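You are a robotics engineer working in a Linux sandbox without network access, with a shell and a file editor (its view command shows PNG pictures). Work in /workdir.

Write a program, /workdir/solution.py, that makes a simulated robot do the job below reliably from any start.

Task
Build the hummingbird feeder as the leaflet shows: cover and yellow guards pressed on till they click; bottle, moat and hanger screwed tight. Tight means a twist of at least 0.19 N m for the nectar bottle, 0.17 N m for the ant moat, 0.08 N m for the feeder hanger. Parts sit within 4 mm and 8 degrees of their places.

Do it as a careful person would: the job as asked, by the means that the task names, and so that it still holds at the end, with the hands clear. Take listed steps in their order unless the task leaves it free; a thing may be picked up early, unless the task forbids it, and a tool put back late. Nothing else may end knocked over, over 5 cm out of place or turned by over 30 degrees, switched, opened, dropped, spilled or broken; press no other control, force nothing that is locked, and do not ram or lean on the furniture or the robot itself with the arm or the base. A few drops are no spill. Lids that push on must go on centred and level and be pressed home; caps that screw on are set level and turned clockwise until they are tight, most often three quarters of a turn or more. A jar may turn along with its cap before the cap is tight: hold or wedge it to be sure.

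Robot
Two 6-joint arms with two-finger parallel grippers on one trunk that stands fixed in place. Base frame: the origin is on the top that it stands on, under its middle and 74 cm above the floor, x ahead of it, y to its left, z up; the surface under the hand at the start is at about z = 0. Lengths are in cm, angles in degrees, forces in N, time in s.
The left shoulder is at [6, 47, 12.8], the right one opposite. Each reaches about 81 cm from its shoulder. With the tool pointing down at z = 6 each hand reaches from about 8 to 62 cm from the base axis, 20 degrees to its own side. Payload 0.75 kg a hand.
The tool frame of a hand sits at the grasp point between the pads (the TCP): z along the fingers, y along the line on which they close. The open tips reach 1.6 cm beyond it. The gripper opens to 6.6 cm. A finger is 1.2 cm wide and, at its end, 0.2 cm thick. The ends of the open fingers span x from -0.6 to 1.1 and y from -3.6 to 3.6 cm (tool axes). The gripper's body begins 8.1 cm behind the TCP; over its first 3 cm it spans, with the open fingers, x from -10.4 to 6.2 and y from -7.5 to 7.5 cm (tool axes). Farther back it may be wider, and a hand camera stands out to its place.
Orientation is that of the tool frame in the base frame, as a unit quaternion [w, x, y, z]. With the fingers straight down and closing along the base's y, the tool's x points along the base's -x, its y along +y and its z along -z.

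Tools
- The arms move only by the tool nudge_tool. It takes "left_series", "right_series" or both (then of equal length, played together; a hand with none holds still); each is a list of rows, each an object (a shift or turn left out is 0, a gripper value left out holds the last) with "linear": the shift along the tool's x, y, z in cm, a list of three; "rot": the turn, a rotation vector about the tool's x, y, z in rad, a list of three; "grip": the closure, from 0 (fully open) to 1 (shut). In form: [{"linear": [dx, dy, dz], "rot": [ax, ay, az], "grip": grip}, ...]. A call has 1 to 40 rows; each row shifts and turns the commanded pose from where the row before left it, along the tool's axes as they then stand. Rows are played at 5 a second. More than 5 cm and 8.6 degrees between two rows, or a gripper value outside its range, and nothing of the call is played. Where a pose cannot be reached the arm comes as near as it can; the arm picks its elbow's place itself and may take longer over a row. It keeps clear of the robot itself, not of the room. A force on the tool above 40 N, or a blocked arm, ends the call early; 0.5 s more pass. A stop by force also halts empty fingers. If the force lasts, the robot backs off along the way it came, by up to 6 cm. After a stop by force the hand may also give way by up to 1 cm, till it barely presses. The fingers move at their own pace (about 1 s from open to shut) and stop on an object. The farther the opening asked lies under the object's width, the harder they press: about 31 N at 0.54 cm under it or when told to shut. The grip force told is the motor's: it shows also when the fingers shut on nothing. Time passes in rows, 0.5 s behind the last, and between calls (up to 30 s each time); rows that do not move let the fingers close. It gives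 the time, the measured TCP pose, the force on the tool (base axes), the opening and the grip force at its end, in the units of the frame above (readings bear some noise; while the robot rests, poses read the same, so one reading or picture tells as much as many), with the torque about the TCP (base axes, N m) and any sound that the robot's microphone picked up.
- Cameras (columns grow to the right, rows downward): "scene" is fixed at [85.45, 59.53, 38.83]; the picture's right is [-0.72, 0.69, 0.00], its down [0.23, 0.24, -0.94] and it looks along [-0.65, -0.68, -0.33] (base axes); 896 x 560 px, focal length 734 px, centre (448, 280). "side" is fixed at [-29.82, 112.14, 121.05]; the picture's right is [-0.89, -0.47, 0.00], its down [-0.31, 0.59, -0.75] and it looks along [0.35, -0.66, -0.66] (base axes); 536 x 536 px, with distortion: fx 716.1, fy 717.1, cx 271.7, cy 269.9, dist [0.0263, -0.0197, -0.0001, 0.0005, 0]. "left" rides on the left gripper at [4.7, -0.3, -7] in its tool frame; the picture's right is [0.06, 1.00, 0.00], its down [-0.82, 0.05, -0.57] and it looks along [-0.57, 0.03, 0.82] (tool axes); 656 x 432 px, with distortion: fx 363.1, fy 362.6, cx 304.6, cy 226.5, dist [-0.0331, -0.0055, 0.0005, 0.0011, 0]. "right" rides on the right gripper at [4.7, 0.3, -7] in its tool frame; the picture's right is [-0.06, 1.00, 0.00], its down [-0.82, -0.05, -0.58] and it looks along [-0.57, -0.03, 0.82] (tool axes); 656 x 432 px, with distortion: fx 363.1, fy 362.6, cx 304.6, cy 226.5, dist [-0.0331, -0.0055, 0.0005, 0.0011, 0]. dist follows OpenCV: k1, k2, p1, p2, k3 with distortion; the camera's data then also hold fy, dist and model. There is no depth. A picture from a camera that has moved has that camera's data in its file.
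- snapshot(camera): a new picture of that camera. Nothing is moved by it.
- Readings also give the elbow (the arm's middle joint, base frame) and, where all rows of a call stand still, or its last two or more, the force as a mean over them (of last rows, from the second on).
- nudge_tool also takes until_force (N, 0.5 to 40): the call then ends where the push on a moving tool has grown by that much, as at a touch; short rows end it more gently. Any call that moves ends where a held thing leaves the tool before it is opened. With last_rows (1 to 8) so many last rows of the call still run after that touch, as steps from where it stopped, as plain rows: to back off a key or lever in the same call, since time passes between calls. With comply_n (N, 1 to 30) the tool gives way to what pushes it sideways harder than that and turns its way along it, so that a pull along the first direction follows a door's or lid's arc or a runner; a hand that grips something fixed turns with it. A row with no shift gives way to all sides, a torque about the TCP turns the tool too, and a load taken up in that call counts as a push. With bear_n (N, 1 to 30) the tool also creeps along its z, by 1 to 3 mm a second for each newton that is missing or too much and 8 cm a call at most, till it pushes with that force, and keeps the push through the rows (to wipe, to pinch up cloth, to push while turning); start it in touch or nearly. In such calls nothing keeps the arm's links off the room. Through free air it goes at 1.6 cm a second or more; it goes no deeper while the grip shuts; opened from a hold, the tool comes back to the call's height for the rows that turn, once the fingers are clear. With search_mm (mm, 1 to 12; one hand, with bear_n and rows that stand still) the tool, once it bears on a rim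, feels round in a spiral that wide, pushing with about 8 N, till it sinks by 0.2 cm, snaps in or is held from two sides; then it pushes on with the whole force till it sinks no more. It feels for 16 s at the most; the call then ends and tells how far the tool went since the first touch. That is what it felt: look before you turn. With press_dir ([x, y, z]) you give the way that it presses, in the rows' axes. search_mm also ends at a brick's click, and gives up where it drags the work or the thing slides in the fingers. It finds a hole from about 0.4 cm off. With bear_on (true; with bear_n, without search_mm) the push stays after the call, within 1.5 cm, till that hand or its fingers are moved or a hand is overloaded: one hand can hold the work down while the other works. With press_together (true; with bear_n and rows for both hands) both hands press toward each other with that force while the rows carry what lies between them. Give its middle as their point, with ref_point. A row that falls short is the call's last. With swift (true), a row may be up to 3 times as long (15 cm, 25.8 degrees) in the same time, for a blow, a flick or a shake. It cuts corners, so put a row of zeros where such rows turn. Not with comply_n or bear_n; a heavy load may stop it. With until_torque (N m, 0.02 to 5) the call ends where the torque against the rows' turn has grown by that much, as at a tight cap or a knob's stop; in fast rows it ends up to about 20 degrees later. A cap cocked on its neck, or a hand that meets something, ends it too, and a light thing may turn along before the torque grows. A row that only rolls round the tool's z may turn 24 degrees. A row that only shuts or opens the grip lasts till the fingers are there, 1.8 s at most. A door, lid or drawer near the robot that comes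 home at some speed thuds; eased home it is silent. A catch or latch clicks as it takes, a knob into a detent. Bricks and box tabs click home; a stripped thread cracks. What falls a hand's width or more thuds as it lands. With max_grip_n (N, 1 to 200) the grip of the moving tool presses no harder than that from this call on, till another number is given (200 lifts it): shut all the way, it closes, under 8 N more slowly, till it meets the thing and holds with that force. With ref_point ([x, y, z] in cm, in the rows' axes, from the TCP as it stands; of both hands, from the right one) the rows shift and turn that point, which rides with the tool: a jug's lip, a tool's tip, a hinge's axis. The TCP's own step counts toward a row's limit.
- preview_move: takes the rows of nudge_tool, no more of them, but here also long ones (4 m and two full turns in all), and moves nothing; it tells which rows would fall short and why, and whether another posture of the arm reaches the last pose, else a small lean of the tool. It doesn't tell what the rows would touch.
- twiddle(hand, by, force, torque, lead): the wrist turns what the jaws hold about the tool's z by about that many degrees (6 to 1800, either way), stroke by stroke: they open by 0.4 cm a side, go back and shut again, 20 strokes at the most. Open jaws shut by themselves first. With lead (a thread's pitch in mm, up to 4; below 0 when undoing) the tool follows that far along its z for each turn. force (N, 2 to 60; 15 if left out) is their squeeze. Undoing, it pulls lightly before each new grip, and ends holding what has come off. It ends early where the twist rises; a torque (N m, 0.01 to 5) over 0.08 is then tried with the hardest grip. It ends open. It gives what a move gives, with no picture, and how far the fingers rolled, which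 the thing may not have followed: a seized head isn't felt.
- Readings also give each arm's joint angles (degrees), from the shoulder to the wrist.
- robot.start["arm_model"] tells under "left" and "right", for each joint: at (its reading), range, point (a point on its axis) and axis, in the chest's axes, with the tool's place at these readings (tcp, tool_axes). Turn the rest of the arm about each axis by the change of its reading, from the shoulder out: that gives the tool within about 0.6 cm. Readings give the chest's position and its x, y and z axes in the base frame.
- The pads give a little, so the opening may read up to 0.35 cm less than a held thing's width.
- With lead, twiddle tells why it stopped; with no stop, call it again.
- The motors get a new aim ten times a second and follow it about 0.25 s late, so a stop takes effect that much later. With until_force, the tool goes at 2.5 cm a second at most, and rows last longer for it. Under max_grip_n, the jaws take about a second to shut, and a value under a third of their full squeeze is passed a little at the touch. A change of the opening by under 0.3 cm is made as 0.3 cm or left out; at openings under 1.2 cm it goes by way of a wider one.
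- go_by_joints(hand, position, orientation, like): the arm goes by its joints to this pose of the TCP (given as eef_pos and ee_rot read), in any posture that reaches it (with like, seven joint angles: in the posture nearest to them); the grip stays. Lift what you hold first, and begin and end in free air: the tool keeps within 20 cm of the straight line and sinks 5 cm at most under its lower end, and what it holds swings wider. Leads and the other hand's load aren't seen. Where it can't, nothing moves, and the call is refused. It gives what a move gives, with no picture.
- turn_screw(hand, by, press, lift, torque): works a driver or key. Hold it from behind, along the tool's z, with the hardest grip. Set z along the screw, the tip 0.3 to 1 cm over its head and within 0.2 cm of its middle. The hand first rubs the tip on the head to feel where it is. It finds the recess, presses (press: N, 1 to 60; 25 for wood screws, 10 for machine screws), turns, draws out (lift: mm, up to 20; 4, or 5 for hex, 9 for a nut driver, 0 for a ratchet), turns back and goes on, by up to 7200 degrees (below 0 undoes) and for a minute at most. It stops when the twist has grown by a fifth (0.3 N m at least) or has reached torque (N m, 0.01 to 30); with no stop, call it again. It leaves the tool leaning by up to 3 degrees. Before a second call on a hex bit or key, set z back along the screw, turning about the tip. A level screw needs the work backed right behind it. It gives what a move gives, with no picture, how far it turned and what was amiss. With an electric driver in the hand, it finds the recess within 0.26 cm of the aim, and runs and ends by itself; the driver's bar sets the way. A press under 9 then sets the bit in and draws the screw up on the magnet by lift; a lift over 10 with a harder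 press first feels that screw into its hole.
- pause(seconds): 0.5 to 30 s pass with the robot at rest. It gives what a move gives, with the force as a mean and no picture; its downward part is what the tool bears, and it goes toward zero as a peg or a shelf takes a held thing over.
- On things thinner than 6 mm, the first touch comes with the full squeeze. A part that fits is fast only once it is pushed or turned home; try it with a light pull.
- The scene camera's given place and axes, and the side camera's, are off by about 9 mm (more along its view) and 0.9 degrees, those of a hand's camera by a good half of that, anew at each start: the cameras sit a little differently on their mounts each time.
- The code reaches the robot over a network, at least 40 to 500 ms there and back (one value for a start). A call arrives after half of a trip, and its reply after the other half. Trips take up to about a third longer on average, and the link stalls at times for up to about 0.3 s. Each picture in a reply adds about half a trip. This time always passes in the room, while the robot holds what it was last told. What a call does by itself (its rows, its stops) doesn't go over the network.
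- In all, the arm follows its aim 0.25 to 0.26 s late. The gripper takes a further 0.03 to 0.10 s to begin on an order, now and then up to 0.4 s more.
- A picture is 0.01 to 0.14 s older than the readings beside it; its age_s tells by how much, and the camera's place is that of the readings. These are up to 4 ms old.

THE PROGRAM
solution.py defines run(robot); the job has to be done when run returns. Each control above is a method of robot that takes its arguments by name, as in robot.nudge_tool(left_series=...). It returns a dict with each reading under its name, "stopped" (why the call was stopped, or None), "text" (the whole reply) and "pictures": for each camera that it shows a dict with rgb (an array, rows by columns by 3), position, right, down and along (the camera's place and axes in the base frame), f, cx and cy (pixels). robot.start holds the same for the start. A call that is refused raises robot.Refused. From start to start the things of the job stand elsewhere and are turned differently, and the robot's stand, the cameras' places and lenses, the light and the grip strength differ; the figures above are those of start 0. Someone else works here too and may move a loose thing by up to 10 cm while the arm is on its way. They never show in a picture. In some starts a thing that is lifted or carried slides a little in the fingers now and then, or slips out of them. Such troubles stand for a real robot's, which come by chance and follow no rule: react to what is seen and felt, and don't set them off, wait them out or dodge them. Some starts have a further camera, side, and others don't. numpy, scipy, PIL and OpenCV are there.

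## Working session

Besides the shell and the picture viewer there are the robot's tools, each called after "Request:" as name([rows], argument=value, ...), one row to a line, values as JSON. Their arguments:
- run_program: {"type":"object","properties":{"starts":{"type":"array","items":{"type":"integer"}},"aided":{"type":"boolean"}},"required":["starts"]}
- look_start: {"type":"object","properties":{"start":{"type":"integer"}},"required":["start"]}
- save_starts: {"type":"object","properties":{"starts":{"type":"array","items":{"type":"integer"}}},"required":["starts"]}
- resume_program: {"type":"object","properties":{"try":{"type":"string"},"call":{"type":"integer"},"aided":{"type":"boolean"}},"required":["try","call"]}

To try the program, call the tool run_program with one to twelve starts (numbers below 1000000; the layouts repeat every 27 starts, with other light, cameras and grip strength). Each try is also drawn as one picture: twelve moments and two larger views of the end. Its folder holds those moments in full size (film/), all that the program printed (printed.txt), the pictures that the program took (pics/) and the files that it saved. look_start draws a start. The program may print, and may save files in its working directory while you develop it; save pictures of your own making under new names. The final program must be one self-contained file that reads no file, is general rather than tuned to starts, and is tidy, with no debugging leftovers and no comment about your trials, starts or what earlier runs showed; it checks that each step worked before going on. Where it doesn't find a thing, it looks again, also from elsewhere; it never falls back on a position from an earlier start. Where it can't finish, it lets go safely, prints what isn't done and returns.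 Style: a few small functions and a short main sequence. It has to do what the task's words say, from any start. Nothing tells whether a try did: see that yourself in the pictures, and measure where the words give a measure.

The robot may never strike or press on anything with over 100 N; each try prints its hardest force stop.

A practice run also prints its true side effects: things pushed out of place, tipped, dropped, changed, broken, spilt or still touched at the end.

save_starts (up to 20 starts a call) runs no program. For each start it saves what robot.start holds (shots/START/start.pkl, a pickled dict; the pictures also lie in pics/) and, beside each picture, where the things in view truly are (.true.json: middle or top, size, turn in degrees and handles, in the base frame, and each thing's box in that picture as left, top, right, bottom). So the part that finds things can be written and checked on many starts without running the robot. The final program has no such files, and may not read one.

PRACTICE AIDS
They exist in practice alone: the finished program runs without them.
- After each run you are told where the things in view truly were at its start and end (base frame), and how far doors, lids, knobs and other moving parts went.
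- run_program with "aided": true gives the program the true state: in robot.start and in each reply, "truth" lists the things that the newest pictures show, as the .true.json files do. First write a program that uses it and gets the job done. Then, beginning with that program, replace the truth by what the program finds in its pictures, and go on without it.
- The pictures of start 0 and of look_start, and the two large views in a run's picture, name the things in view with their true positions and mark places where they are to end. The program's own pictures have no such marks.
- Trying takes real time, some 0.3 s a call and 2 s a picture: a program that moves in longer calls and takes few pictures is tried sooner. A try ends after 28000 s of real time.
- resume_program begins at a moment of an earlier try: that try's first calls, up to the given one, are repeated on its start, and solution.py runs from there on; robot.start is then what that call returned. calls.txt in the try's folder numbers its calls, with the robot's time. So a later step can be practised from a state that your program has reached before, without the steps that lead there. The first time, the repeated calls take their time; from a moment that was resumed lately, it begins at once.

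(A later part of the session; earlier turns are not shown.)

```bash
cd /workdir; wc -l src/*.py; cat solution.py; cat src/a_core.py src/b_shapes.py
```

```text
  313 src/a_core.py
   97 src/b_shapes.py
   98 src/c_view.py
   87 src/d_calib.py
   34 src/e_tour.py
   74 src/f_fit.py
   65 src/g_parts.py
  175 src/h_find.py
  214 src/i_bench.py
   92 src/j_plan.py
  131 src/k_hands.py
  192 src/l_build.py
   58 src/z_main.py
 1630 total
import sys; sys.path.insert(0,'/workdir/dev')
from stub import *
def run(robot):
    if start_number() in (33,37): weak_guards()
    go(robot,troubles=5)
from contextlib import suppress
from functools import cached_property, lru_cache

import cv2
import numpy as np
from scipy.optimize import least_squares
from scipy.spatial import cKDTree
from scipy.spatial.distance import cdist
from scipy.spatial.transform import Rotation

cv2.setNumThreads(1)
X, Y, Z = np.eye(3)


class Trouble(Exception):
    """A step did not work out."""


# ---------------------------------------------------------------- frames (4 x 4, cm, degrees)

def turn(axis, degrees):
    """Frame(s) turned about an axis through the origin."""
    return spin(np.multiply.outer(degrees, axis))


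def spin(vector):
    """Frame(s) turned by a rotation vector."""
    vector = np.asarray(vector, float)
    T = np.zeros(vector.shape[:-1] + (4, 4))
    T[..., :3, :3] = Rotation.from_rotvec(vector.reshape(-1, 3), degrees=True).as_matrix().reshape(vector.shape + (3,))
    T[..., 3, 3] = 1
    return T


def shift(vector):
    vector = np.asarray(vector, float)
    T = np.zeros(vector.shape[:-1] + (4, 4)) + np.eye(4)
    T[..., :3, 3] = vector
    return T


def frame(six):
    """Frame from a shift and a rotation vector."""
    return shift(six[..., :3]) @ spin(six[..., 3:])


def six_of(T):
    return np.r_[T[:3, 3], Rotation.from_matrix(T[:3, :3]).as_rotvec(degrees=True)]


def inv(T):
    return np.linalg.inv(T)


def carry(T, points):
    """Points taken from frame T to the frame that T is given in."""
    return points @ np.swapaxes(T[..., :3, :3], -1, -2) + T[..., None, :3, 3]


def blend(A, B, parts):
    """Frames on the straight way from A to B."""
    parts = np.asarray(parts, float)[:, None]
    return shift(parts * (B[:3, 3] - A[:3, 3])) @ A @ spin(parts * six_of(inv(A) @ B)[3:])


def shares(A, B, cm, degrees):
    """Shares of the way from frame A to B, at steps no longer than these."""
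    way = six_of(inv(A) @ B)
    count = int(max(length(way[:3]) / cm, length(way[3:]) / degrees)) + 1
    return np.arange(1, count + 1) / count


def length(v):
    return np.linalg.norm(v, axis=-1)


def unit(v):
    return v / length(v)[..., None]


def wrap(angle, period=360.0):
    return (angle + period / 2) % period - period / 2


def azimuth(v):
    return np.degrees(np.arctan2(v[..., 1], v[..., 0]))


def tilt_of(T):
    """Angle between a frame's z and the vertical."""
    return np.degrees(np.arccos(np.clip(T[..., 2, 2], -1, 1)))


TOOL_DOWN = turn(Y, 180)


# ---------------------------------------------------------------- arms

UPPER_ARM, FOREARM, HAND = np.array([6.0, 0.0, 30.0]), 30.0, 20.0
JOINTS = [0, 1, 3, 4, 5, 6]
FULL_GAP = 6.6
SOFTNESS = np.array([0.16, 0.16, 0.16, 0.5, 0.5, 0.5])      # degrees that each joint gives per N m


def links(q):
    """Elbow, wrist and tool frames, from the shoulder, at joint angles q."""
    q = np.moveaxis(q, -1, 0)
    elbow = turn(Z, q[0]) @ turn(Y, q[1]) @ shift(UPPER_ARM) @ turn(Y, q[2])
    wrist = elbow @ shift(FOREARM * Z) @ turn(Z, q[3]) @ turn(Y, q[4])
    return elbow, wrist, wrist @ turn(Z, q[5]) @ shift(HAND * Z)


def angles_for(T):
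    """Joint angles for tool frame(s) T, given from the shoulder; NaN out of reach."""
    w = T[..., :3, 3] - HAND * T[..., :3, 2]
    upper, rake = length(UPPER_ARM), np.arctan2(UPPER_ARM[0], UPPER_ARM[2])
    cos_bend = (length(w) ** 2 - upper ** 2 - FOREARM ** 2) / (2 * upper * FOREARM)
    bend = np.arccos(np.clip(cos_bend, -1, 1))
    lift = np.arctan2(length(w[..., :2]), w[..., 2]) - np.arctan2(FOREARM * np.sin(bend), upper + FOREARM * np.cos(bend))
    M = turn(Y, -np.degrees(lift + bend)) @ turn(Z, -azimuth(w)) @ T
    side = np.where(M[..., 0, 2] < 0, -1, 1)
    q = np.stack([np.arctan2(w[..., 1], w[..., 0]), lift - rake, bend + rake,
                  np.arctan2(side * M[..., 1, 2], side * M[..., 0, 2]), side * np.arccos(np.clip(M[..., 2, 2], -1, 1)),
                  np.arctan2(side * M[..., 2, 1], -side * M[..., 2, 0])], -1)
    return np.where(np.abs(cos_bend)[..., None] < 1, np.degrees(q), np.nan)


def command_for(q, heading):
    """The command that brings the soft joints to q against the arm's weight and their friction, moving by `heading`."""
    elbow, wrist, tool = links(q)
    out = turn(Z, q[..., 0])[..., :3, 0]
    hand = tool[..., :3, 3] - 11 * tool[..., :3, 2] - 0.8 * tool[..., :3, 0]
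    e, w, h = [(p * out).sum(-1) for p in (elbow[..., :3, 3], wrist[..., :3, 3], hand)]
    at_elbow = 0.037 * (w - e) + 0.083 * (h - e)
    at_shoulder = at_elbow + 0.196 * e
    at_wrist = 0.083 * np.cross(hand - wrist[..., :3, 3], wrist[..., :3, 1])[..., 2]
    none = np.zeros_like(e)
    torque = np.stack([none, at_shoulder, at_elbow, none, at_wrist, none], -1)
    friction = [0.2, 0.12, 0.12, 0.12, 0.12, 0.25] + 0.07 * np.abs(torque)
    return q - SOFTNESS * torque + friction * np.tanh(heading / 0.1)


class Arm:
    """One arm. Its frames are true ones: readings and commands pass through its calibration."""

    def __init__(self, robot, name, reading):
        self.robot, self.name, self.reading = robot, name, reading
        self.other = None               # the other arm
        model = robot.start["arm_model"][name]
        self.side = 1 if name == "left" else -1
        self.signs = np.array([-self.side, 1, 1, -self.side, 1, -self.side])
        self.limits = np.array(model["range"])[JOINTS]
        self.shoulder = shift(np.add(model["point"][1], robot.start["chest position"]))
        self.errors = np.zeros(18)      # joint offsets, camera mount, shoulder place
        self.cast = np.ones(3)          # colour gains of its camera
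        self.sent = None                # the joint angles last commanded
        self.held = None                # the part in its fingers
        self.hold = None                # that part's frame, from the tool
        self.width = None               # the fingers' gap when they gripped it
        self.gripped = None             # the view and that frame at the time
        self.barred = []                # postures that were refused
        self.clicks = 0                 # how many were heard during its moves

    def read(self, key):
        return np.array(self.reading[f"{self.name}_{key}"], float)

    def call(self, tool, **arguments):
        reply = getattr(self.robot, tool)(**arguments)
        self.reading.update(reply)
        if reply["stopped"]:            # this leaves both arms commanded to where they stand
            for arm in (self, self.other):
                arm.sent = command_for(arm.joints(), 0)
        self.clicks += any(line.startswith("heard") and ("snap" in line or "click" in line) for line in reply["text"].splitlines())
        return reply

    def joints(self):
        return self.read("joint angles")[JOINTS] * self.signs

    def tool_at(self, q, errors=None):
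        errors = self.errors if errors is None else errors
        return self.shoulder @ frame(errors[12:]) @ links(q + errors[:6])[2]

    def body(self, q, hand):
        """Middles and radii of balls that cover the forearm and the hand."""
        forearm = self.shoulder @ links(q + self.errors[:6])[0]
        points = np.concatenate([carry(forearm, FOREARM_BALLS[:, :3]), carry(self.tool_at(q), hand[:, :3])], -2)
        return points, np.r_[FOREARM_BALLS[:, 3], hand[:, 3]]

    def correction(self, q, errors=None):
        """What takes a frame read at joint angles q to the true one."""
        return self.tool_at(q, errors) @ inv(self.shoulder @ links(q)[2])

    def pose(self):
        T = shift(self.read("eef_pos"))
        T[:3, :3] = Rotation.from_quat(np.roll(self.read("ee_rot"), -1)).as_matrix()
        return self.correction(self.joints()) @ T

    def solve(self, T, margin=3.0):
        """Joint readings that put the tool at frame(s) T; NaN where there are none."""
        q = angles_for(inv(self.shoulder @ frame(self.errors[12:])) @ T) - self.errors[:6]
        q[..., 5] = wrap(q[..., 5])
        fits = (q > self.limits[:, 0] + margin) & (q < self.limits[:, 1] - margin)
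        return np.where(fits.all(-1, keepdims=True) & (q[..., 2:3] > 25), q, np.nan)

    def awkwardness(self, q):
        """A price for postures near the limits of the arm; endless where there is none."""
        _, _, elbow, roll, wrist, hand = np.moveaxis(q, -1, 0)
        over = [(50 - elbow) / 20, (elbow - 130) / 20, (elbow + wrist - 210) / 10, (30 - np.abs(wrist)) / 8, np.abs(roll) / 110,
                np.abs(hand) / 400, (np.abs(hand) - 130) / 25, *[5 - length(q - barred) / 6 for barred in self.barred]]
        return np.nan_to_num((np.maximum(over, 0) ** 2).sum(0), nan=np.inf)

    def levers(self, point):
        """How far a point that rides with the tool goes for a degree of each joint."""
        q = self.joints()
        return (carry(self.tool_at(q + 0.1 * np.eye(6)), point[None])[:, 0] - carry(self.tool_at(q), point[None])) / 0.1

    def went(self, reply, sent):
        """Notes where a move has left the command, and checks that it ran to its end with nothing lost."""
        if reply["stopped"]:
            raise Trouble(reply["stopped"])
        self.sent = sent
        if self.held and not self.holds():
            raise Trouble(f"the {self.held.kind.name} has slipped in the fingers")

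    def holds(self):
        return abs(self.gap() - self.width) < 0.25 + 0.15 * self.gap()

    def swing(self, q, halvings=3):
        """Goes through free air by the joints; in shorter legs if the whole way is refused."""
        sent = command_for(q, q - self.joints())
        goal = self.shoulder @ links(sent)[2]
        quat = np.roll(Rotation.from_matrix(goal[:3, :3]).as_quat(), 1)
        try:
            reply = self.call("go_by_joints", hand=self.name, position=goal[:3, 3].tolist(), orientation=quat.tolist(),
                              like=np.insert(q * self.signs, 2, 0).tolist())
        except self.robot.Refused:
            self.barred.append(q)
            if not halvings:
                raise Trouble(f"the {self.name} arm cannot go there") from None
            self.swing((self.joints() + q) / 2, halvings - 1)
            self.swing(q, halvings - 1)
            self.barred.pop()
        else:
            self.went(reply, sent)

    def play(self, rows, **options):
        return self.call("nudge_tool", **{self.name + "_series": rows}, **options)

    def rows(self, commands):
        """The rows that take the command through these joint angles."""
        frames = [links(self.sent)[2]]
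        for T in links(np.array(commands))[2]:
            frames += list(blend(frames[-1], T, shares(frames[-1], T, 4.5, 8)))
        steps = [six_of(inv(a) @ b) for a, b in zip(frames, frames[1:])]
        return [{"linear": step[:3].tolist(), "rot": np.radians(step[3:]).tolist()} for step in steps]

    def send(self, commands, rest=0):
        """Plays a row for each joint command, and then `rest` rows that stand still."""
        rows = self.rows(commands) + [{"linear": [0, 0, 0]}] * rest
        for first in range(0, len(rows), 40):
            self.went(self.play(rows[first:first + 40]), commands[-1])

    def line(self, T, pace=1.5):
        """Moves the tool straight to frame T, by `pace` cm a row."""
        here = self.pose()
        qs = self.solve(blend(here, T, np.r_[0, shares(here, T, pace, 5)]), margin=0)
        if not (np.abs(np.diff(qs, axis=0)) < 30).all():
            raise Trouble(f"the {self.name} arm cannot go straight there")
        self.send(command_for(qs[1:], qs[1:] - qs[np.maximum(np.arange(1, len(qs)) - 5, 0)]))

    def line_up(self, T, point):
        """Goes to frame T, so that a point of the tool is right there. Returns the shift of the aim that this took."""
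        bias = np.zeros(3)
        for _ in range(4):
            self.line(shift(bias) @ T)
            off = (carry(T, point[None]) - carry(self.pose(), point[None]))[0]
            log('    off', off)  # DEV
            bias += 0.4 * off
            if length(off[:2]) < 0.1:
                break
        return shift(bias)

    def bear(self, newtons, point):
        """Presses a point of the tool down by about so much more. Returns the force felt."""
        give = -SOFTNESS * newtons * np.degrees(self.levers(point)[:, 2]) / 100
        self.send(self.sent + np.outer([0.5, 1], give), rest=2)
        return self.read("mean force")[2]

    def roll(self, degrees, pace, **options):
        """Rolls the hand about its axis by `pace` degrees a row. Returns whether a rising twist ended that."""
        count = int(np.ceil(abs(degrees) / pace))
        reply = self.play([{"rot": [0, 0, np.radians(degrees / count)]}] * count, **options)
        if "torque" in (reply["stopped"] or ""):
            return True
        self.went(reply, self.sent + np.eye(6)[5] * degrees)
        return False

    def grip(self, gap=0.0, **options):
        """Opens or shuts the fingers to a gap."""
        self.play([{"grip": float(np.clip(1 - gap / FULL_GAP, 0, 1))}], **options)

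    def gap(self):
        return float(self.read("finger_gap"))

    def look(self):
        self.call("pause", seconds=0.5)
        return View(self.robot.snapshot(camera=self.name)["pictures"][self.name], self)

    def leaning(self, point, lean=0.0, yaw=0.0, bank=0.0):
        """The tool pointing down at a point, leaning away from the shoulder; mirrored between the arms."""
        out = azimuth(np.asarray(point) - self.shoulder[:3, 3])
        return (shift(point) @ turn(Z, out) @ turn(Y, -lean) @ turn(X, self.side * bank)
                @ turn(Z, self.side * yaw) @ TOOL_DOWN)
# ---------------------------------------------------------------- shapes

def tube(inner, outer, bottom, top, edge=0.0, at=np.eye(4)):
    """A tube with rounded edges about the z of frame `at`; a solid one if `inner` is 0."""
    return inv(at), (inner or -outer, outer, bottom, top, edge)


def around(count, radius, first=0.0):
    return turn(Z, first + 360 / count * np.arange(count)) @ shift(radius * X)


def box_points(low, high, step):
    """Points that fill a box."""
    axes = [np.linspace(a, b, int(np.ceil((b - a) / step)) + 1) for a, b in zip(low, high)]
    return np.stack(np.meshgrid(*axes, indexing="ij"), -1).reshape(-1, 3)


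class Shape:
    """A solid made of tubes."""

    def __init__(self, *tubes):
        self.frames, self.sizes = [np.array(column, np.float32) for column in zip(*tubes)]
        self.skin = np.vstack([carry(inv(T), around(24, radius)[:, :3, 3] + z * Z) for T, (_, r, low, high, e) in tubes
                               for radius, z in ((r - e, low), (r, low + e), (r, high - e), (r - e, high))])
        self.low, self.high = self.skin.min(0), self.skin.max(0)
        self.middle = Z * (self.low + self.high) / 2
        self.radius = length(self.skin - self.middle).max()

    def distance(self, points):
        """How far points lie outside of it."""
        flat = points.reshape(-1, 3).T.astype(np.float32)
        x, y, z = np.moveaxis(self.frames[:, :3, :3] @ flat + self.frames[:, :3, 3:], 1, 0)
        inner, outer, bottom, top, edge = self.sizes.T[..., None]
        r = np.sqrt(x * x + y * y)
        a, b = np.maximum(inner - r, r - outer) + edge, np.maximum(bottom - z, z - top) + edge
        d = np.sqrt(np.maximum(a, 0) ** 2 + np.maximum(b, 0) ** 2) + np.minimum(np.maximum(a, b), 0) - edge
        return d.min(0).reshape(points.shape[:-1])

    @cached_property
    def inside(self):
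        """An even spread of points within it."""
        points = box_points(self.low, self.high, self.radius / 24)
        points = points[self.distance(points) < -0.08]
        return points[np.random.default_rng(0).permutation(len(points))[:250]]

    def graze(self, eyes, rays, reach):
        """Where rays come nearest to it or cut deepest into it, and its distance there."""
        ends = (np.array([self.low - reach, self.high + reach])[:, None] - eyes) / (rays + 1e-9)
        near, far = ends.min(0).max(-1), ends.max(0).min(-1)
        best, span = (near + far) / 2, np.abs(far - near) / 2
        for count in (21, 7, 5):
            t = best[:, None] + span[:, None] * np.linspace(-1, 1, count)
            d = self.distance(eyes[:, None] + t[..., None] * rays[:, None])
            best, span = t[np.arange(len(t)), d.argmin(1)], span * 2 / (count - 1)
        return eyes + best[:, None] * rays, d.min(1)

    def slope(self, points, step=0.08):
        steps = step * np.eye(3)
        return self.distance(points[:, None] + steps) - self.distance(points[:, None] - steps)


class Box:
    def __init__(self, low, high):
        self.low, self.high = np.array(low), np.array(high)

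    def distance(self, points):
        out = np.maximum(self.low - points, points - self.high)
        return length(np.maximum(out, 0)) + np.minimum(out.max(-1), 0)


# A finger's sections in the tool frame, from the tip back: z, least and most x, least and most y beyond the gap.
FINGER = np.array([[1.6, -0.2, 0.9, 0.0, 0.25], [-4.9, -2.0, 2.9, 0.5, 3.3], [-7.5, -1.5, 2.7, 0.6, 3.3]])


def finger_corners(gap, side):
    return np.array([(x, side * (gap / 2 + y), row[0]) for row in FINGER for x in row[1:3] for y in row[3:]])


def balls(points, radius):
    return np.c_[points, np.broadcast_to(radius, len(points))]


PALM = np.vstack([balls(box_points((-3, -7.5, -10.5), (3, 7.5, -7.8), 2.2), 0.7),
                  balls(box_points((3, -1.2, -9.8), (6.2, 1.2, -6.8), 2.2), 0.7),
                  balls(box_points((-10.6, -2.3, -13.8), (-5, 2.3, -9.2), 2.4), 0.7),
                  balls(np.outer([-13, -17, -21], Z), 5.0)])
FOREARM_BALLS = balls(np.outer(np.linspace(0, FOREARM, 6), Z), 5.0)


def hand_balls(gap):
    """Balls (x, y, z, radius) that cover the hand, in the tool frame."""
    found = [PALM]
    for z in (1.6, 1.2, 0.7, 0, -0.9, -1.9, -2.9, -3.9, -4.9, -6.3):
        x0, x1, y0, y1 = [np.interp(-z, -FINGER[:, 0], column) for column in FINGER.T[1:]]
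        points = [(x, side * (gap / 2 + y), z) for x in np.linspace(x0, x1, 3) for y in (y0, y1) for side in (-1, 1)]
        found.append(balls(points, min(0.3, 0.2 - z / 10)))
    return np.vstack(found)
```

```bash
cd /workdir; cat src/g_parts.py src/h_find.py src/i_bench.py
```

```text
# ---------------------------------------------------------------- the feeder's parts

class Kind:
    """A sort of part. Its frame lies under its middle, with z up as it stands in the finished feeder."""

    def __init__(self, name, looks, outline, period, rests, stops, grips, count=1):
        self.name, self.count = name, count
        self.looks = looks              # the shape that each of its colours has
        self.colour, self.shape = next(iter(looks.items()))
        self.outline = outline          # about how long its outlines are
        self.period = period            # the turn after which it looks the same; 0 if it is round
        self.rests = rests              # the tilts at which it can lie
        self.stops = stops              # the tilts at which it may be put down on its way
        self.grips = grips              # where the pads can go, best first: distance from the axis, height, width


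BASIN = Kind("basin", {"red": Shape(tube(0, 6.5, 0, 0.65, 0.2), tube(5.4, 5.7, 0, 3.0, 0.1))}, 38, 0, [0], [0], [(5.55, 2.2, 0.3)])
RING = Kind("perch ring", {"green": Shape(
    tube(5.83, 6.34, 0, 1.5, 0.08), tube(8.0, 8.59, 0.47, 1.03, 0.26),
    *[tube(0, 0.22, -1, 1, 0, at @ shift(0.75 * Z) @ turn(Y, 90)) for at in around(4, 7.2)])},
    100, 90, [0], [0], [(6.08, 1.25, 0.5), (8.3, 0.75, 0.55)])
NOZZLES = around(4, 5.02, 45)
COVER = Kind("cover", {"red": Shape(
    tube(0, 6.79, 0.47, 1.12, 0.18), tube(0, 5.3, 0, 1), tube(1.28, 1.9, 1, 3.0),
    *[tube(0, 0.4, 1, 3.25, 0.3, at) for at in NOZZLES])}, 38, 90, [0], [0], [(0, 2.2, 3.8)])
FLOWER = Kind("flower", {"white": Shape(
    tube(0.46, 0.85, 0, 1.15, 0.05), *[tube(0, 0.62, 1.05, 1.55, 0.08, at) for at in around(6, 1.08)])},
    11, 60, [0, 49, 180], [0, 49, 75], [(0, 1.15, 3.3), (0, 1.35, 3.3), (0, 0.35, 1.7)], 4)
GUARD = Kind("bee guard", {"yellow": Shape(tube(0, 0.76, 0, 1.25, 0.05), tube(0, 0.76, 0.3, 1.6, 0.5))},
             5.5, 0, [0, 90, 180], [0, 90, 105], [(0, 1.1, 1.55), (0, 0.45, 1.55)], 4)
STUD = Kind("bottle's stud", {"red": Shape(tube(0, 0.4, 12.2, 13.4, 0.1))}, 3.5, 0, [0], [0], [])
STRIPES = 5.07 + 1.565 * np.arange(4)
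BOTTLE = Kind("nectar bottle", {
    "milky": Shape(tube(0, 2.68, 2.6, 12.05, 1.8), tube(0, 1.22, 0, 4, 0.1), tube(0, 0.05, 11, 13.4)),
    "stripe": Shape(*[tube(2.62, 2.78, z - 0.08, z + 0.08, 0.08) for z in STRIPES]),
    **STUD.looks}, 70, 0, [0, 57, 68, 79, 90], [90], [(0, 8.0, 5.4), (0, 6.0, 5.4)])
MOAT = Kind("ant moat", {"red": Shape(tube(0, 2.61, 0, 2.7, 0.15), tube(0, 0.4, 2, 4.02, 0.1))},
            17, 0, [0, 90, 155], [0, 90], [(0, 1.6, 5.2), (0, 1.0, 5.2)])
HANGER = Kind("hanger", {"green": Shape(
    tube(0, 1.07, 0, 1.7, 0.1), tube(0.88, 1.4, -0.27, 0.27, 0.2, shift(3.03 * Z) @ turn(X, 90)))},
    17, 180, [0, 90], [0, 90], [(0, 1.0, 2.2), (0, 0.6, 2.2)])
KINDS = [BASIN, RING, COVER, FLOWER, GUARD, BOTTLE, MOAT, HANGER]
CLICKING = (COVER, GUARD)
SCREWED = {BOTTLE: 0.19, MOAT: 0.17, HANGER: 0.08}      # the twist in N m at which each is tight
# Heights over the table: where a part starts to go on, where it is left, and where it ends.
HEIGHTS = {BASIN: (0, 0, 0), RING: (3.5, 2.5, 0.7), COVER: (3.6, 2.46, 2.4), FLOWER: (5.85, 3.6, 3.6), GUARD: (6.0, 4.95, 4.8),
           BOTTLE: (5.7, 4.2, 3.6), MOAT: (17.4, 16.2, 15.9), HANGER: (20.3, 19.0, 18.7)}

POST = Shape(tube(0, 4.5, 0, 3.8), tube(0, 3.6, 0, 11.5), tube(0, 2.0, 0, 70, 0, shift(11 * Z) @ turn(Y, -9)))
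PLINTH = Shape(tube(0, 10.6, -1, 1.2), tube(0, 7.0, 0, 19))
BOARDS = [((13, 25), Shape(*[tube(0, 0.45, 0, 1.5, 0, shift((3.5, y, 0))) for y in (-9.9, -3.3, 3.3, 9.9)])),
          ((8, 23), Shape(tube(0, 2.1, 0, 2.3, 0, shift(-7.5 * Y))))]


def middle_of(kind, T):
    return T[..., :3, :3] @ kind.shape.middle + T[..., :3, 3]


def lowest(kind, T):
    """The height of a part's lowest point."""
    return carry(T, kind.shape.skin)[..., 2].min(-1)


def standing_on(kind, T, height):
    return shift(np.multiply.outer(height - lowest(kind, T), Z)) @ T
# ---------------------------------------------------------------- finding parts

MAP_CORNER, MAP_SIZE, MAP_STEP = np.array([-2.0, -56.0]), (220, 374), 0.3


def votes(views, colour, height):
    """A map of the table: at each place, the share of the views that show a colour at that height."""
    grid = table_grid(MAP_CORNER, MAP_SIZE, MAP_STEP, height)
    seen, hits = np.zeros((2, *MAP_SIZE), np.float32)
    for view in views:
        weight = 1 / (1 + (((grid - view.eye.astype(np.float32)) ** 2).sum(-1) / 35 ** 2) ** 2)
        in_sight, coloured = view.share(colour, grid)
        seen, hits = seen + weight * in_sight, hits + weight * coloured
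    return hits / (seen + 0.03)


def rectangle_in(share, size):
    """The frame of the rectangle that stands out best in a map."""
    span = MAP_STEP * np.arange(-int(max(size) / MAP_STEP / 2) - 8, int(max(size) / MAP_STEP / 2) + 9)
    grid, found = np.stack(np.meshgrid(span, span, indexing="ij"), -1), []
    for angle in range(-20, 21):
        out = (np.abs(grid @ turn(Z, angle)[:2, :2]) - np.divide(size, 2)).max(-1)
        score = cv2.filter2D(share, -1, contrast(out < 0, (out > 0) & (out < 1.0)), borderType=cv2.BORDER_CONSTANT)
        found.append((score.max(), angle, *np.unravel_index(score.argmax(), score.shape)))
    _, angle, *cell = max(found)
    return shift([*(MAP_CORNER + MAP_STEP * np.array(cell)), 0]) @ turn(Z, angle)


def contrast(inside, outside, weight=1.0):
    return (inside / inside.sum() - weight * outside / outside.sum()).astype(np.float32)


def find_fixtures(views):
    """What stands on the table besides the parts, as (shape, frame)."""
    leaflet = rectangle_in(votes(views, "white", 0.6), (4, 42)) @ shift(-2.5 * X)
    fixtures = [(Box((0, -21.3, -25), (16, 21.3, 31)), leaflet @ turn(Y, 30)), (POST, np.eye(4))]
    fixtures += [(PLINTH, view.arm.shoulder @ shift(-view.arm.shoulder[2, 3] * Z)) for view in (views[0], views[-1])]
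    grid = table_grid(MAP_CORNER, MAP_SIZE, MAP_STEP)
    brown = votes(views, "board", 0.7) * (1 - votes(views, "red", 1.0)) * (grid[..., 0] < leaflet[0, 3])
    for (depth, width), studs in BOARDS:
        board, T = Box((-depth / 2, -width / 2, -1), (depth / 2, width / 2, 0.7)), rectangle_in(brown, (depth, width))
        brown = brown * (board.distance(carry(inv(T), grid)) > 0.3)
        fixtures += [(board, T), (studs, T)]
    return fixtures


def likely_places(kind, views, heights):
    """Places, best first, where a blot of the part's colour and size stands out."""
    radius = 6.4 if kind is RING else kind.shape.high[0] * (1.3 if kind is HANGER else 1)
    span = MAP_STEP * np.arange(-int(radius / MAP_STEP) - 5, int(radius / MAP_STEP) + 6)
    out = np.hypot(span, span[:, None]) - radius
    pattern = contrast((out < 0) & (out > (-0.7 if kind is RING else -9)), (out > 0.3) & (out < 1.2), 0.4 if kind is BOTTLE else 1)
    found = []
    for height in heights:
        score = cv2.filter2D(votes(views, "striped" if kind is BOTTLE else kind.colour, height), -1, pattern)
        peaks = np.argwhere((score > 0.25) & (score == cv2.dilate(score, np.ones((7, 7)))))
        found += [(score[i, j], *(MAP_CORNER + MAP_STEP * np.array([i, j])), height) for i, j in peaks]
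    places = []
    for _, *place in sorted(found, reverse=True):
        if all(length(np.subtract(place, other)) > radius + 1 for other in places):
            places.append(np.array(place))
    return places


def resting_poses(kind, place, floor, tilts):
    """Ways in which a part may lie at these tilts with its middle over a place."""
    poses = []
    for tilt in tilts:
        upright = tilt % 180 == 0
        rolls = np.arange(0, kind.period or 1, min(kind.period / 3, 45) or 1)
        poses += [turn(Z, heading) @ turn(Y, tilt) @ turn(Z, roll)
                  for heading in ([0] if upright else range(0, 360, 12 if kind is BOTTLE else 60))
                  for roll in (rolls if upright else rolls[::2])]
    return standing_on(kind, shift(place) @ np.array(poses) @ shift(-kind.shape.middle), floor)


def striped_poses(views, poses):
    """Of the bottle's poses, shifted about, those whose stripes and stud fall best on the pictures'."""
    poses = (shift(box_points((-4, -4, 0), (4, 4, 0), 0.5))[:, None] @ poses).reshape(-1, 4, 4).astype(np.float32)
    axis, score = poses[:, None, :3, 2], np.zeros(len(poses))
    middles, arc = poses[:, None, :3, 3] + np.float32(STRIPES)[:, None] * axis, np.radians(np.float32([-50, -17, 17, 50]))
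    for view in views[:4]:
        across = unit(np.cross(axis, np.float32(view.eye) - middles))
        out = np.cross(across, axis)[:, :, None] * np.cos(arc)[:, None] + across[:, :, None] * np.sin(arc)[:, None]
        for colour, points in (("stripe", middles[:, :, None] + 2.7 * out), ("red", poses[:, None, :3, 3] + 12.9 * axis)):
            mask = np.float32(view.colours[colour] > 127) * view.clear
            near = np.clip(cv2.GaussianBlur(mask, (0, 0), 3) - cv2.GaussianBlur(mask, (0, 0), 10), -0.1, 0.2)
            score += view.sample(near, points.reshape(len(poses), -1, 3)).mean(1) * (1 if colour == "stripe" else 0.2)
    best = []
    while len(best) < 6:
        best.append(poses[score.argmax()].astype(float))
        score[length(poses[:, :3, 3] - best[-1][:3, 3]) < 1.5] = -np.inf
    return best


def resting_fit(kind, views, guess, reach=0.6, most=200, rise=1.0):
    """Fits a part that lies still; one that stands upright is taken to stay so."""
    tilt = 0.001 if abs(guess[2, 2]) > 0.9999 else 15
    return fit(kind, views, guess, (2, 2, rise, tilt, tilt, 30), reach, most=most)


def levelled(kind, T):
    """The pose turned about the part's middle till it stands exactly upright, or upside down."""
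    axis, pivot = np.cross(T[:3, 2], np.sign(T[2, 2]) * Z), shift(middle_of(kind, T))
    return pivot @ spin(np.degrees(np.arcsin(length(axis))) * unit(axis + 1e-12)) @ inv(pivot) @ T


def bore_seen(views, T):
    """Above 0 if a guard at T has its dark bore at the lower end, below 0 if it is the other way up."""
    total = 0.0
    for view in views:
        facing = unit(view.eye - middle_of(GUARD, T)) @ T[:3, 2]
        rings = [carry(T, around(12, r)[:, :3, 3] + (1.6 if facing > 0 else 0) * Z) for r in (0.17, 0.3, 0.66)]
        if view.sample(view.clear, rings[2]).all():
            inner, middle, rim = [view.sample(view.rgb[..., 1], ring).mean() + 5 for ring in rings]
            total += trust(view, T[:3, 3]) * facing ** 3 * np.log((inner + middle) / 2 / rim / 0.75)
    return total


def nozzles_lined_up(views, T, span=45.0):
    """The cover's pose, turned about its axis to where the pictures show the nozzles' outlines."""
    poses = T @ turn(Z, np.arange(-span, span, 0.25))
    score = np.zeros(len(poses))
    angles = np.radians(np.r_[np.linspace(0, 180, 9), [180] * 5, np.linspace(180, 360, 5), [0] * 5])[:, None]
    heights = np.r_[[2.85] * 9, np.linspace(2.6, 1.4, 5), [1.2] * 5, np.linspace(1.4, 2.6, 5)][:, None]
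    feet = (poses[:, None] @ NOZZLES)[:, :, None, :3, 3]
    for view in views:
        way = unit(feet + 2 * T[:3, 2] - view.eye)
        across = unit(np.cross(way, T[:3, 2]))
        out = np.cos(angles) * across + np.sin(angles) * np.cross(across, way)
        tone = np.log(cv2.GaussianBlur(view.rgb, (0, 0), 0.6).astype(np.float32) + 15)
        inner, outer = [(feet + heights * T[:3, 2] + r * out).reshape(len(poses), -1, 3) for r in (0.33, 0.47)]
        step = np.minimum(length(view.sample(tone, inner) - view.sample(tone, outer)), 0.4)
        seen = view.sample(view.clear, outer)
        score += trust(view, T[:3, 3]) * (seen * (step - np.median(step[seen > 0]) if seen.any() else 0)).mean(1)
    return poses[np.convolve(score, np.hanning(9), "same").argmax()]


def best_turn(views, T, marks, span):
    """Pose T, turned about its axis to where the pictures show the most of some marks, given as (colour, points)."""
    turns = np.arange(-span, span)
    poses = T @ turn(Z, turns)
    seen, shown = sum(np.sum([view.share(colour, carry(poses, points)) for view in views], axis=(0, 3)) for colour, points in marks)
    return poses[np.convolve(shown / (seen + 1) * (1 - np.abs(turns) / 900), np.hanning(7), "same").argmax()]


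def spokes_lined_up(views, T):
    return best_turn(views, T, [("green", np.vstack([around(4, r)[:, :3, 3] + 0.75 * Z for r in (6.9, 7.2, 7.5)]))], 45)


def best_fit(kind, views, guesses, floors):
    """Of some guesses at how a part lies, the one that ends up fitting best; lying flat on a floor counts for more."""
    fits = [resting_fit(kind, views, T, 1.2 if kind in (BASIN, RING, COVER) else 0.7, 30, 0.1) for T in guesses]
    final = []
    for T, _ in sorted(fits, key=lambda pair: -pair[1])[:4]:
        floor = min(floors, key=lambda height: abs(height - lowest(kind, T)))
        if abs(T[2, 2]) > 0.92:
            final.append(resting_fit(kind, views, standing_on(kind, levelled(kind, T), floor), 0.4, rise=0.02))
        if abs(T[2, 2]) < 0.995:
            T, quality = resting_fit(kind, views, T, 0.4)
            final.append((T, quality * (0.9 if -0.3 < lowest(kind, T) - floor < 0.8 else 0.6) * (0.8 if abs(T[2, 2]) > 0.92 else 1)))
    return max(final, key=lambda pair: pair[1])


def pose_at(kind, views, place, floors, *known):
    """The way in which a part lies near a place, on one of these floors or leaning on something; and how well that fits."""
    views = sorted((v for v in views if v.share(kind.colour, place[None])[0][0]), key=lambda v: length(v.eye - place))[:6]
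    guesses = np.vstack([resting_poses(kind, place, floor, kind.rests) for floor in floors])
    T, quality = best_fit(kind, views, [*(striped_poses(views, guesses) if kind is BOTTLE else guesses), *known], floors)
    if quality < 0.4 and kind is not BOTTLE:
        leaning = np.vstack([resting_poses(kind, place, floor, (12, 28)) for floor in floors[:2]])
        T, quality = max((T, quality), best_fit(kind, views, leaning, floors), key=lambda pair: pair[1])
    if kind is GUARD and bore_seen(views, T) < 0:
        T, quality = resting_fit(kind, views, T @ shift(1.6 * Z) @ turn(X, 180), 0.4, rise=0.02)
    return {COVER: nozzles_lined_up, RING: spokes_lined_up}.get(kind, lambda _, T: T)(views, T), quality
# ---------------------------------------------------------------- the table and what is on it

FAR = 3.0                           # clearances are told up to this
CAMERA = np.array([4.7, 0.0, -7.0])
SIGHT = turn(Y, -18)[:3, 2]         # a direction that the camera sees past the fingers


class Part:
    def __init__(self, kind, T):
        self.kind, self.T = kind, T
        self.fitted = False         # whether it is on the feeder
        self.tight = False

    def middle(self):
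        return middle_of(self.kind, self.T)


class Bench:
    """What is known to be on the table, and how the arms get round it."""

    def __init__(self, arms, views):
        self.arms, self.fixtures, self.parts = arms, find_fixtures(views), []
        self.busy = None            # the arm that is out over the table
        self.take_stock(views)

    def loose(self, *kinds):
        return [part for part in self.parts if part.kind in kinds and not part.fitted]

    def fitted(self, *kinds):
        return [part for part in self.parts if part.kind in kinds and part.fitted]

    def room(self, points, radii=0.0, skip=(), table=True):
        """How far balls are from the table and from all that is on it."""
        points, radii = points.astype(np.float32), np.broadcast_to(radii, points.shape[:-1])
        free = np.minimum(points[..., 2] - radii, FAR) if table else np.full(radii.shape, FAR)
        reach = radii.max(initial=0) + FAR
        for shape, T in self.fixtures + [(part.kind.shape, part.T) for part in self.parts if part not in skip]:
            own = (points - T[:3, 3].astype(np.float32)) @ T[:3, :3].astype(np.float32)
            near = ((own > shape.low - reach) & (own < shape.high + reach)).all(-1)
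            if near.any():
                free[near] = np.minimum(free[near], shape.distance(own[near]) - radii[near])
        return free

    def clearance(self, arm, q, hand=None, skip=()):
        """How far the arm is from all things at joint angles q: as it is now, or with the balls `hand` on its tool."""
        if hand is None:
            hand, skip = hand_balls(arm.gap()), [arm.held]
            if arm.held:
                hand = np.vstack([hand, balls(carry(arm.hold, arm.held.kind.shape.skin[::5]), 0.2)])
        return self.room(*arm.body(q, hand), skip).min(-1)

    def travel(self, arm, goal):
        """Brings an arm to joint angles, by a way that is clear for it and for the part it holds."""
        start, best = arm.joints(), (-np.inf, None)
        for up, fold in ((0, 0), (8, 0), (16, 0), (25, 10), (35, 25), (50, 30)):
            lift = np.array([0, -up, fold, 0, 0, 0])
            for vias in ([(start + goal) / 2 + lift], [start + lift, goal + lift]) if up else ([],):
                stops = np.array([start, *vias, goal])
                if np.isnan(arm.solve(arm.tool_at(stops[1:]))).any() and vias:
                    continue
                path = np.vstack([np.linspace(a, b, int(np.abs(b - a).max() / 3) + 4) for a, b in zip(stops, stops[1:])])
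                free, places = self.clearance(arm, path), arm.tool_at(path)[:, :3, 3]
                need = np.minimum(2.0, np.minimum(*[free[end] + 0.15 * length(places - places[end]) for end in (0, -1)]) - 0.3)
                best = max(best, (min((free - need).min(), 0), stops[1:]), key=lambda way: way[0])
            if best[0] == 0:
                break
        log('  travel', arm.name, goal, len(best[1]), best[0])  # DEV
        if best[0] < -1.2 or self.clearance(arm, goal) < -0.5:
            raise Trouble(f"the {arm.name} arm finds no clear way")
        for q in best[1]:
            arm.swing(q)

    def use(self, arm):
        """Parks the arm that was at work, if it is another."""
        if self.busy not in (None, arm):
            self.park(self.busy)
        self.busy = arm

    def park(self, arm):
        self.travel(arm, parked(arm))
        if arm.gap() < 6 and not arm.held:
            arm.grip(FULL_GAP)

    def nearest_arm(self, place, habit=6):
        return min(self.arms, key=lambda arm: length(arm.shoulder[:3, 3] - place) - habit * (arm is self.busy))

    def close_views(self, part, count=2, slant=35, distance=14):
        """Pictures of a part from near by, from different sides."""
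        place, radius = part.middle(), part.kind.shape.radius
        arm = self.nearest_arm(place)
        self.use(arm)
        turns = (turn(Z, np.arange(0, 360, 20))[:, None] @ turn(Y, np.arange(-72, 73, 12)) @ TOOL_DOWN).reshape(-1, 4, 4)
        tools = np.vstack([shift(place) @ turns @ shift(-CAMERA - (distance + more + 1.5 * radius) * SIGHT) for more in (0, 5)])
        q = arm.solve(tools)
        reached = np.isfinite(q).all(-1)
        q, eyes = q[reached], carry(tools[reached], CAMERA[None])[:, 0]
        ways = unit(eyes - place)
        hidden = self.room(place + ways[:, None] * (radius + np.arange(1.2, 12, 0.7))[:, None], table=False).min(-1) < 0.7
        cost = ((np.degrees(np.arccos(ways[:, 2])) - slant) / 15) ** 2 + 4 * hidden + length(eyes - place) / 5
        cost[self.clearance(arm, q) < 2] = np.inf
        views = []
        for _ in range(count + 3 if np.isfinite(cost).any() else 0):
            best = np.argmin(cost + arm.awkwardness(q) + length(q - arm.joints()) / 120)
            cost += 10 * np.maximum(1 - length(ways - ways[best]) / 0.9, 0)
            with suppress(Trouble):
                self.travel(arm, q[best])
                views.append(arm.look())
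            if len(views) == count:
                return views
        raise Trouble(f"the {arm.name} camera cannot get to the {part.kind.name}")

    def floors_at(self, place, kind):
        """Heights of what a part near a place may lie on."""
        spots = place * (1, 1, 0) + around(8, min(0.7 * kind.shape.radius, 4))[:, :3, 3] - 0.15 * Z
        on_board = np.any([shape.distance(carry(inv(T), spots)) < 0 for shape, T in self.fixtures[4::2]], axis=0)
        floors = set(0.7 * on_board)
        if any(length((place - basin.T[:3, 3])[:2]) < 7.5 for basin in self.fitted(BASIN)):
            floors |= {3.5 if self.fitted(COVER) else 0.65, *HEIGHTS[kind]}
        return sorted(floors)

    def inspect(self, part):
        """Looks closely at how a loose part lies; and round about, if it is not where it was."""
        kind = part.kind
        for _ in range(3):
            place = part.middle()
            T, quality = pose_at(kind, self.close_views(part), place, self.floors_at(place, kind), part.T)
            log('inspect', kind.name, quality, 'moved', middle_of(kind, T) - place, 'tilt', tilt_of(T), 'at', middle_of(kind, T), true(kind, T))  # DEV
            if quality > 0.3:
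                part.T = T
                return
            views = self.close_views(part, 4, 25, 25)
            self.parts.remove(part)
            if not self.add_found(kind, views, [part]):
                break
        raise Trouble(f"the {kind.name} is not where it was")

    def add_found(self, kind, views, missing):
        """Searches pictures for some missing parts of a kind, and notes those that it finds. Returns how many."""
        heights = {BOTTLE: [5, 8], HANGER: [1.3]}.get(kind, [kind.shape.middle[2] + 0.3])
        if self.fitted(BASIN):
            heights.append(HEIGHTS[kind][1] + kind.shape.middle[2])
        places = [place for place in likely_places(kind, views, heights)
                  if min(shape.distance(carry(inv(T), place[None]))[0] for shape, T in self.fixtures[:4]) > 0.5
                  and all(length(part.middle() - place) > 1.5 for part in self.parts if part.kind.colour == kind.colour)]
        found, count = [pose_at(kind, views, place, self.floors_at(place, kind)) for place in places[:len(missing) + 2]], 0
        for T, quality in sorted(found, key=lambda pair: -pair[1]):
            taken = np.mean(self.room(carry(T, kind.shape.inside), table=False) < 0) > 0.3
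            if count < len(missing) and quality > 0.2 and not taken:
                missing[count].T = T
                self.parts.append(missing[count])
                count += 1
                log('stock', kind.name, quality, middle_of(kind, T), tilt_of(T))  # DEV
        return count

    def take_stock(self, views):
        """Drops the loose parts that the pictures don't show where they were, and finds those that are missing."""
        self.parts = [part for part in self.parts if part.fitted or resting_fit(part.kind, views, part.T, 0.3, rise=0.1)[1] > 0.25]
        for kind in KINDS:
            missing = kind.count - sum(part.kind is kind for part in self.parts)
            if missing:
                self.add_found(kind, views, [Part(kind, None) for _ in range(missing)])

    def base(self):
        """The part by which the feeder's place is known."""
        return self.fitted(BASIN, RING, COVER)[-1]

    def feeder(self):
        """The feeder's frame on the table."""
        T = self.base().T
        return shift(T[:3, 3] * (1, 1, 0)) @ turn(Z, azimuth(T[:3, 0]))

    def locate(self, views, reach=0.6, span=5):
        """Notes where pictures show the feeder to be, within `reach` cm and `span` degrees of where it was."""
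        base = self.base()
        T, quality = fit(base.kind, views, base.T, (reach, reach, 0.03, 0.001, 0.001, 0.001), reach)
        log('  locate', base.kind.name, quality, (T - base.T)[:3, 3], true(base.kind, T))  # DEV
        if quality < 0.18:
            raise Trouble("the feeder is not where it was")
        T[2, 3] = base.T[2, 3]
        marks = [(part.kind.colour, carry(inv(base.T) @ part.T, part.kind.shape.inside[:40])) for part in self.fitted(FLOWER, GUARD)]
        if marks and span > 5:
            T, span = best_turn(views, T, marks, span), 5
        if base.kind is COVER and len(marks) < 8:
            T = nozzles_lined_up(views, T, min(span, 45))
        if base.kind is RING:
            T = spokes_lined_up(views, T)
        self.move_feeder(T @ inv(base.T))

    def look_at_feeder(self):
        self.locate(self.close_views(self.base(), slant=45), 1.5, 45)

    def move_feeder(self, motion):
        for part in self.fitted(*KINDS):
            part.T = motion @ part.T

    def survey(self, turned):
        """Looks over the whole table again, with the hands turned so as to see it from elsewhere."""
        views = []
        for arm in self.arms:
            self.use(arm)
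            for low, high in zip(tour_stops(arm, 0, turned), tour_stops(arm, 7, turned)):
                for q in [q for q in (low, high) if np.isfinite(q).all() and self.clearance(arm, q) > 2.5][:1]:
                    with suppress(Trouble):
                        self.travel(arm, q)
                        views.append(arm.look())
        if self.fitted(BASIN):
            base = self.base()
            places = likely_places(base.kind, views, [base.T[2, 3] + 1])[:3]
            found = [fit(base.kind, views, shift((place - base.T[:3, 3]) * (1, 1, 0)) @ base.T, (2, 2, 0.03, 0.001, 0.001, 0.001), 1.2)
                     for place in [base.T[:3, 3]] + [place for place in places if length(place - base.T[:3, 3]) < 14]]
            self.move_feeder(shift((max(found, key=lambda pair: pair[1])[0] - base.T)[:3, 3] * (1, 1, 0)))
            views += self.close_views(base, 3)
            self.locate(views[-3:], 1.0, 180)
        self.take_stock(views)
```

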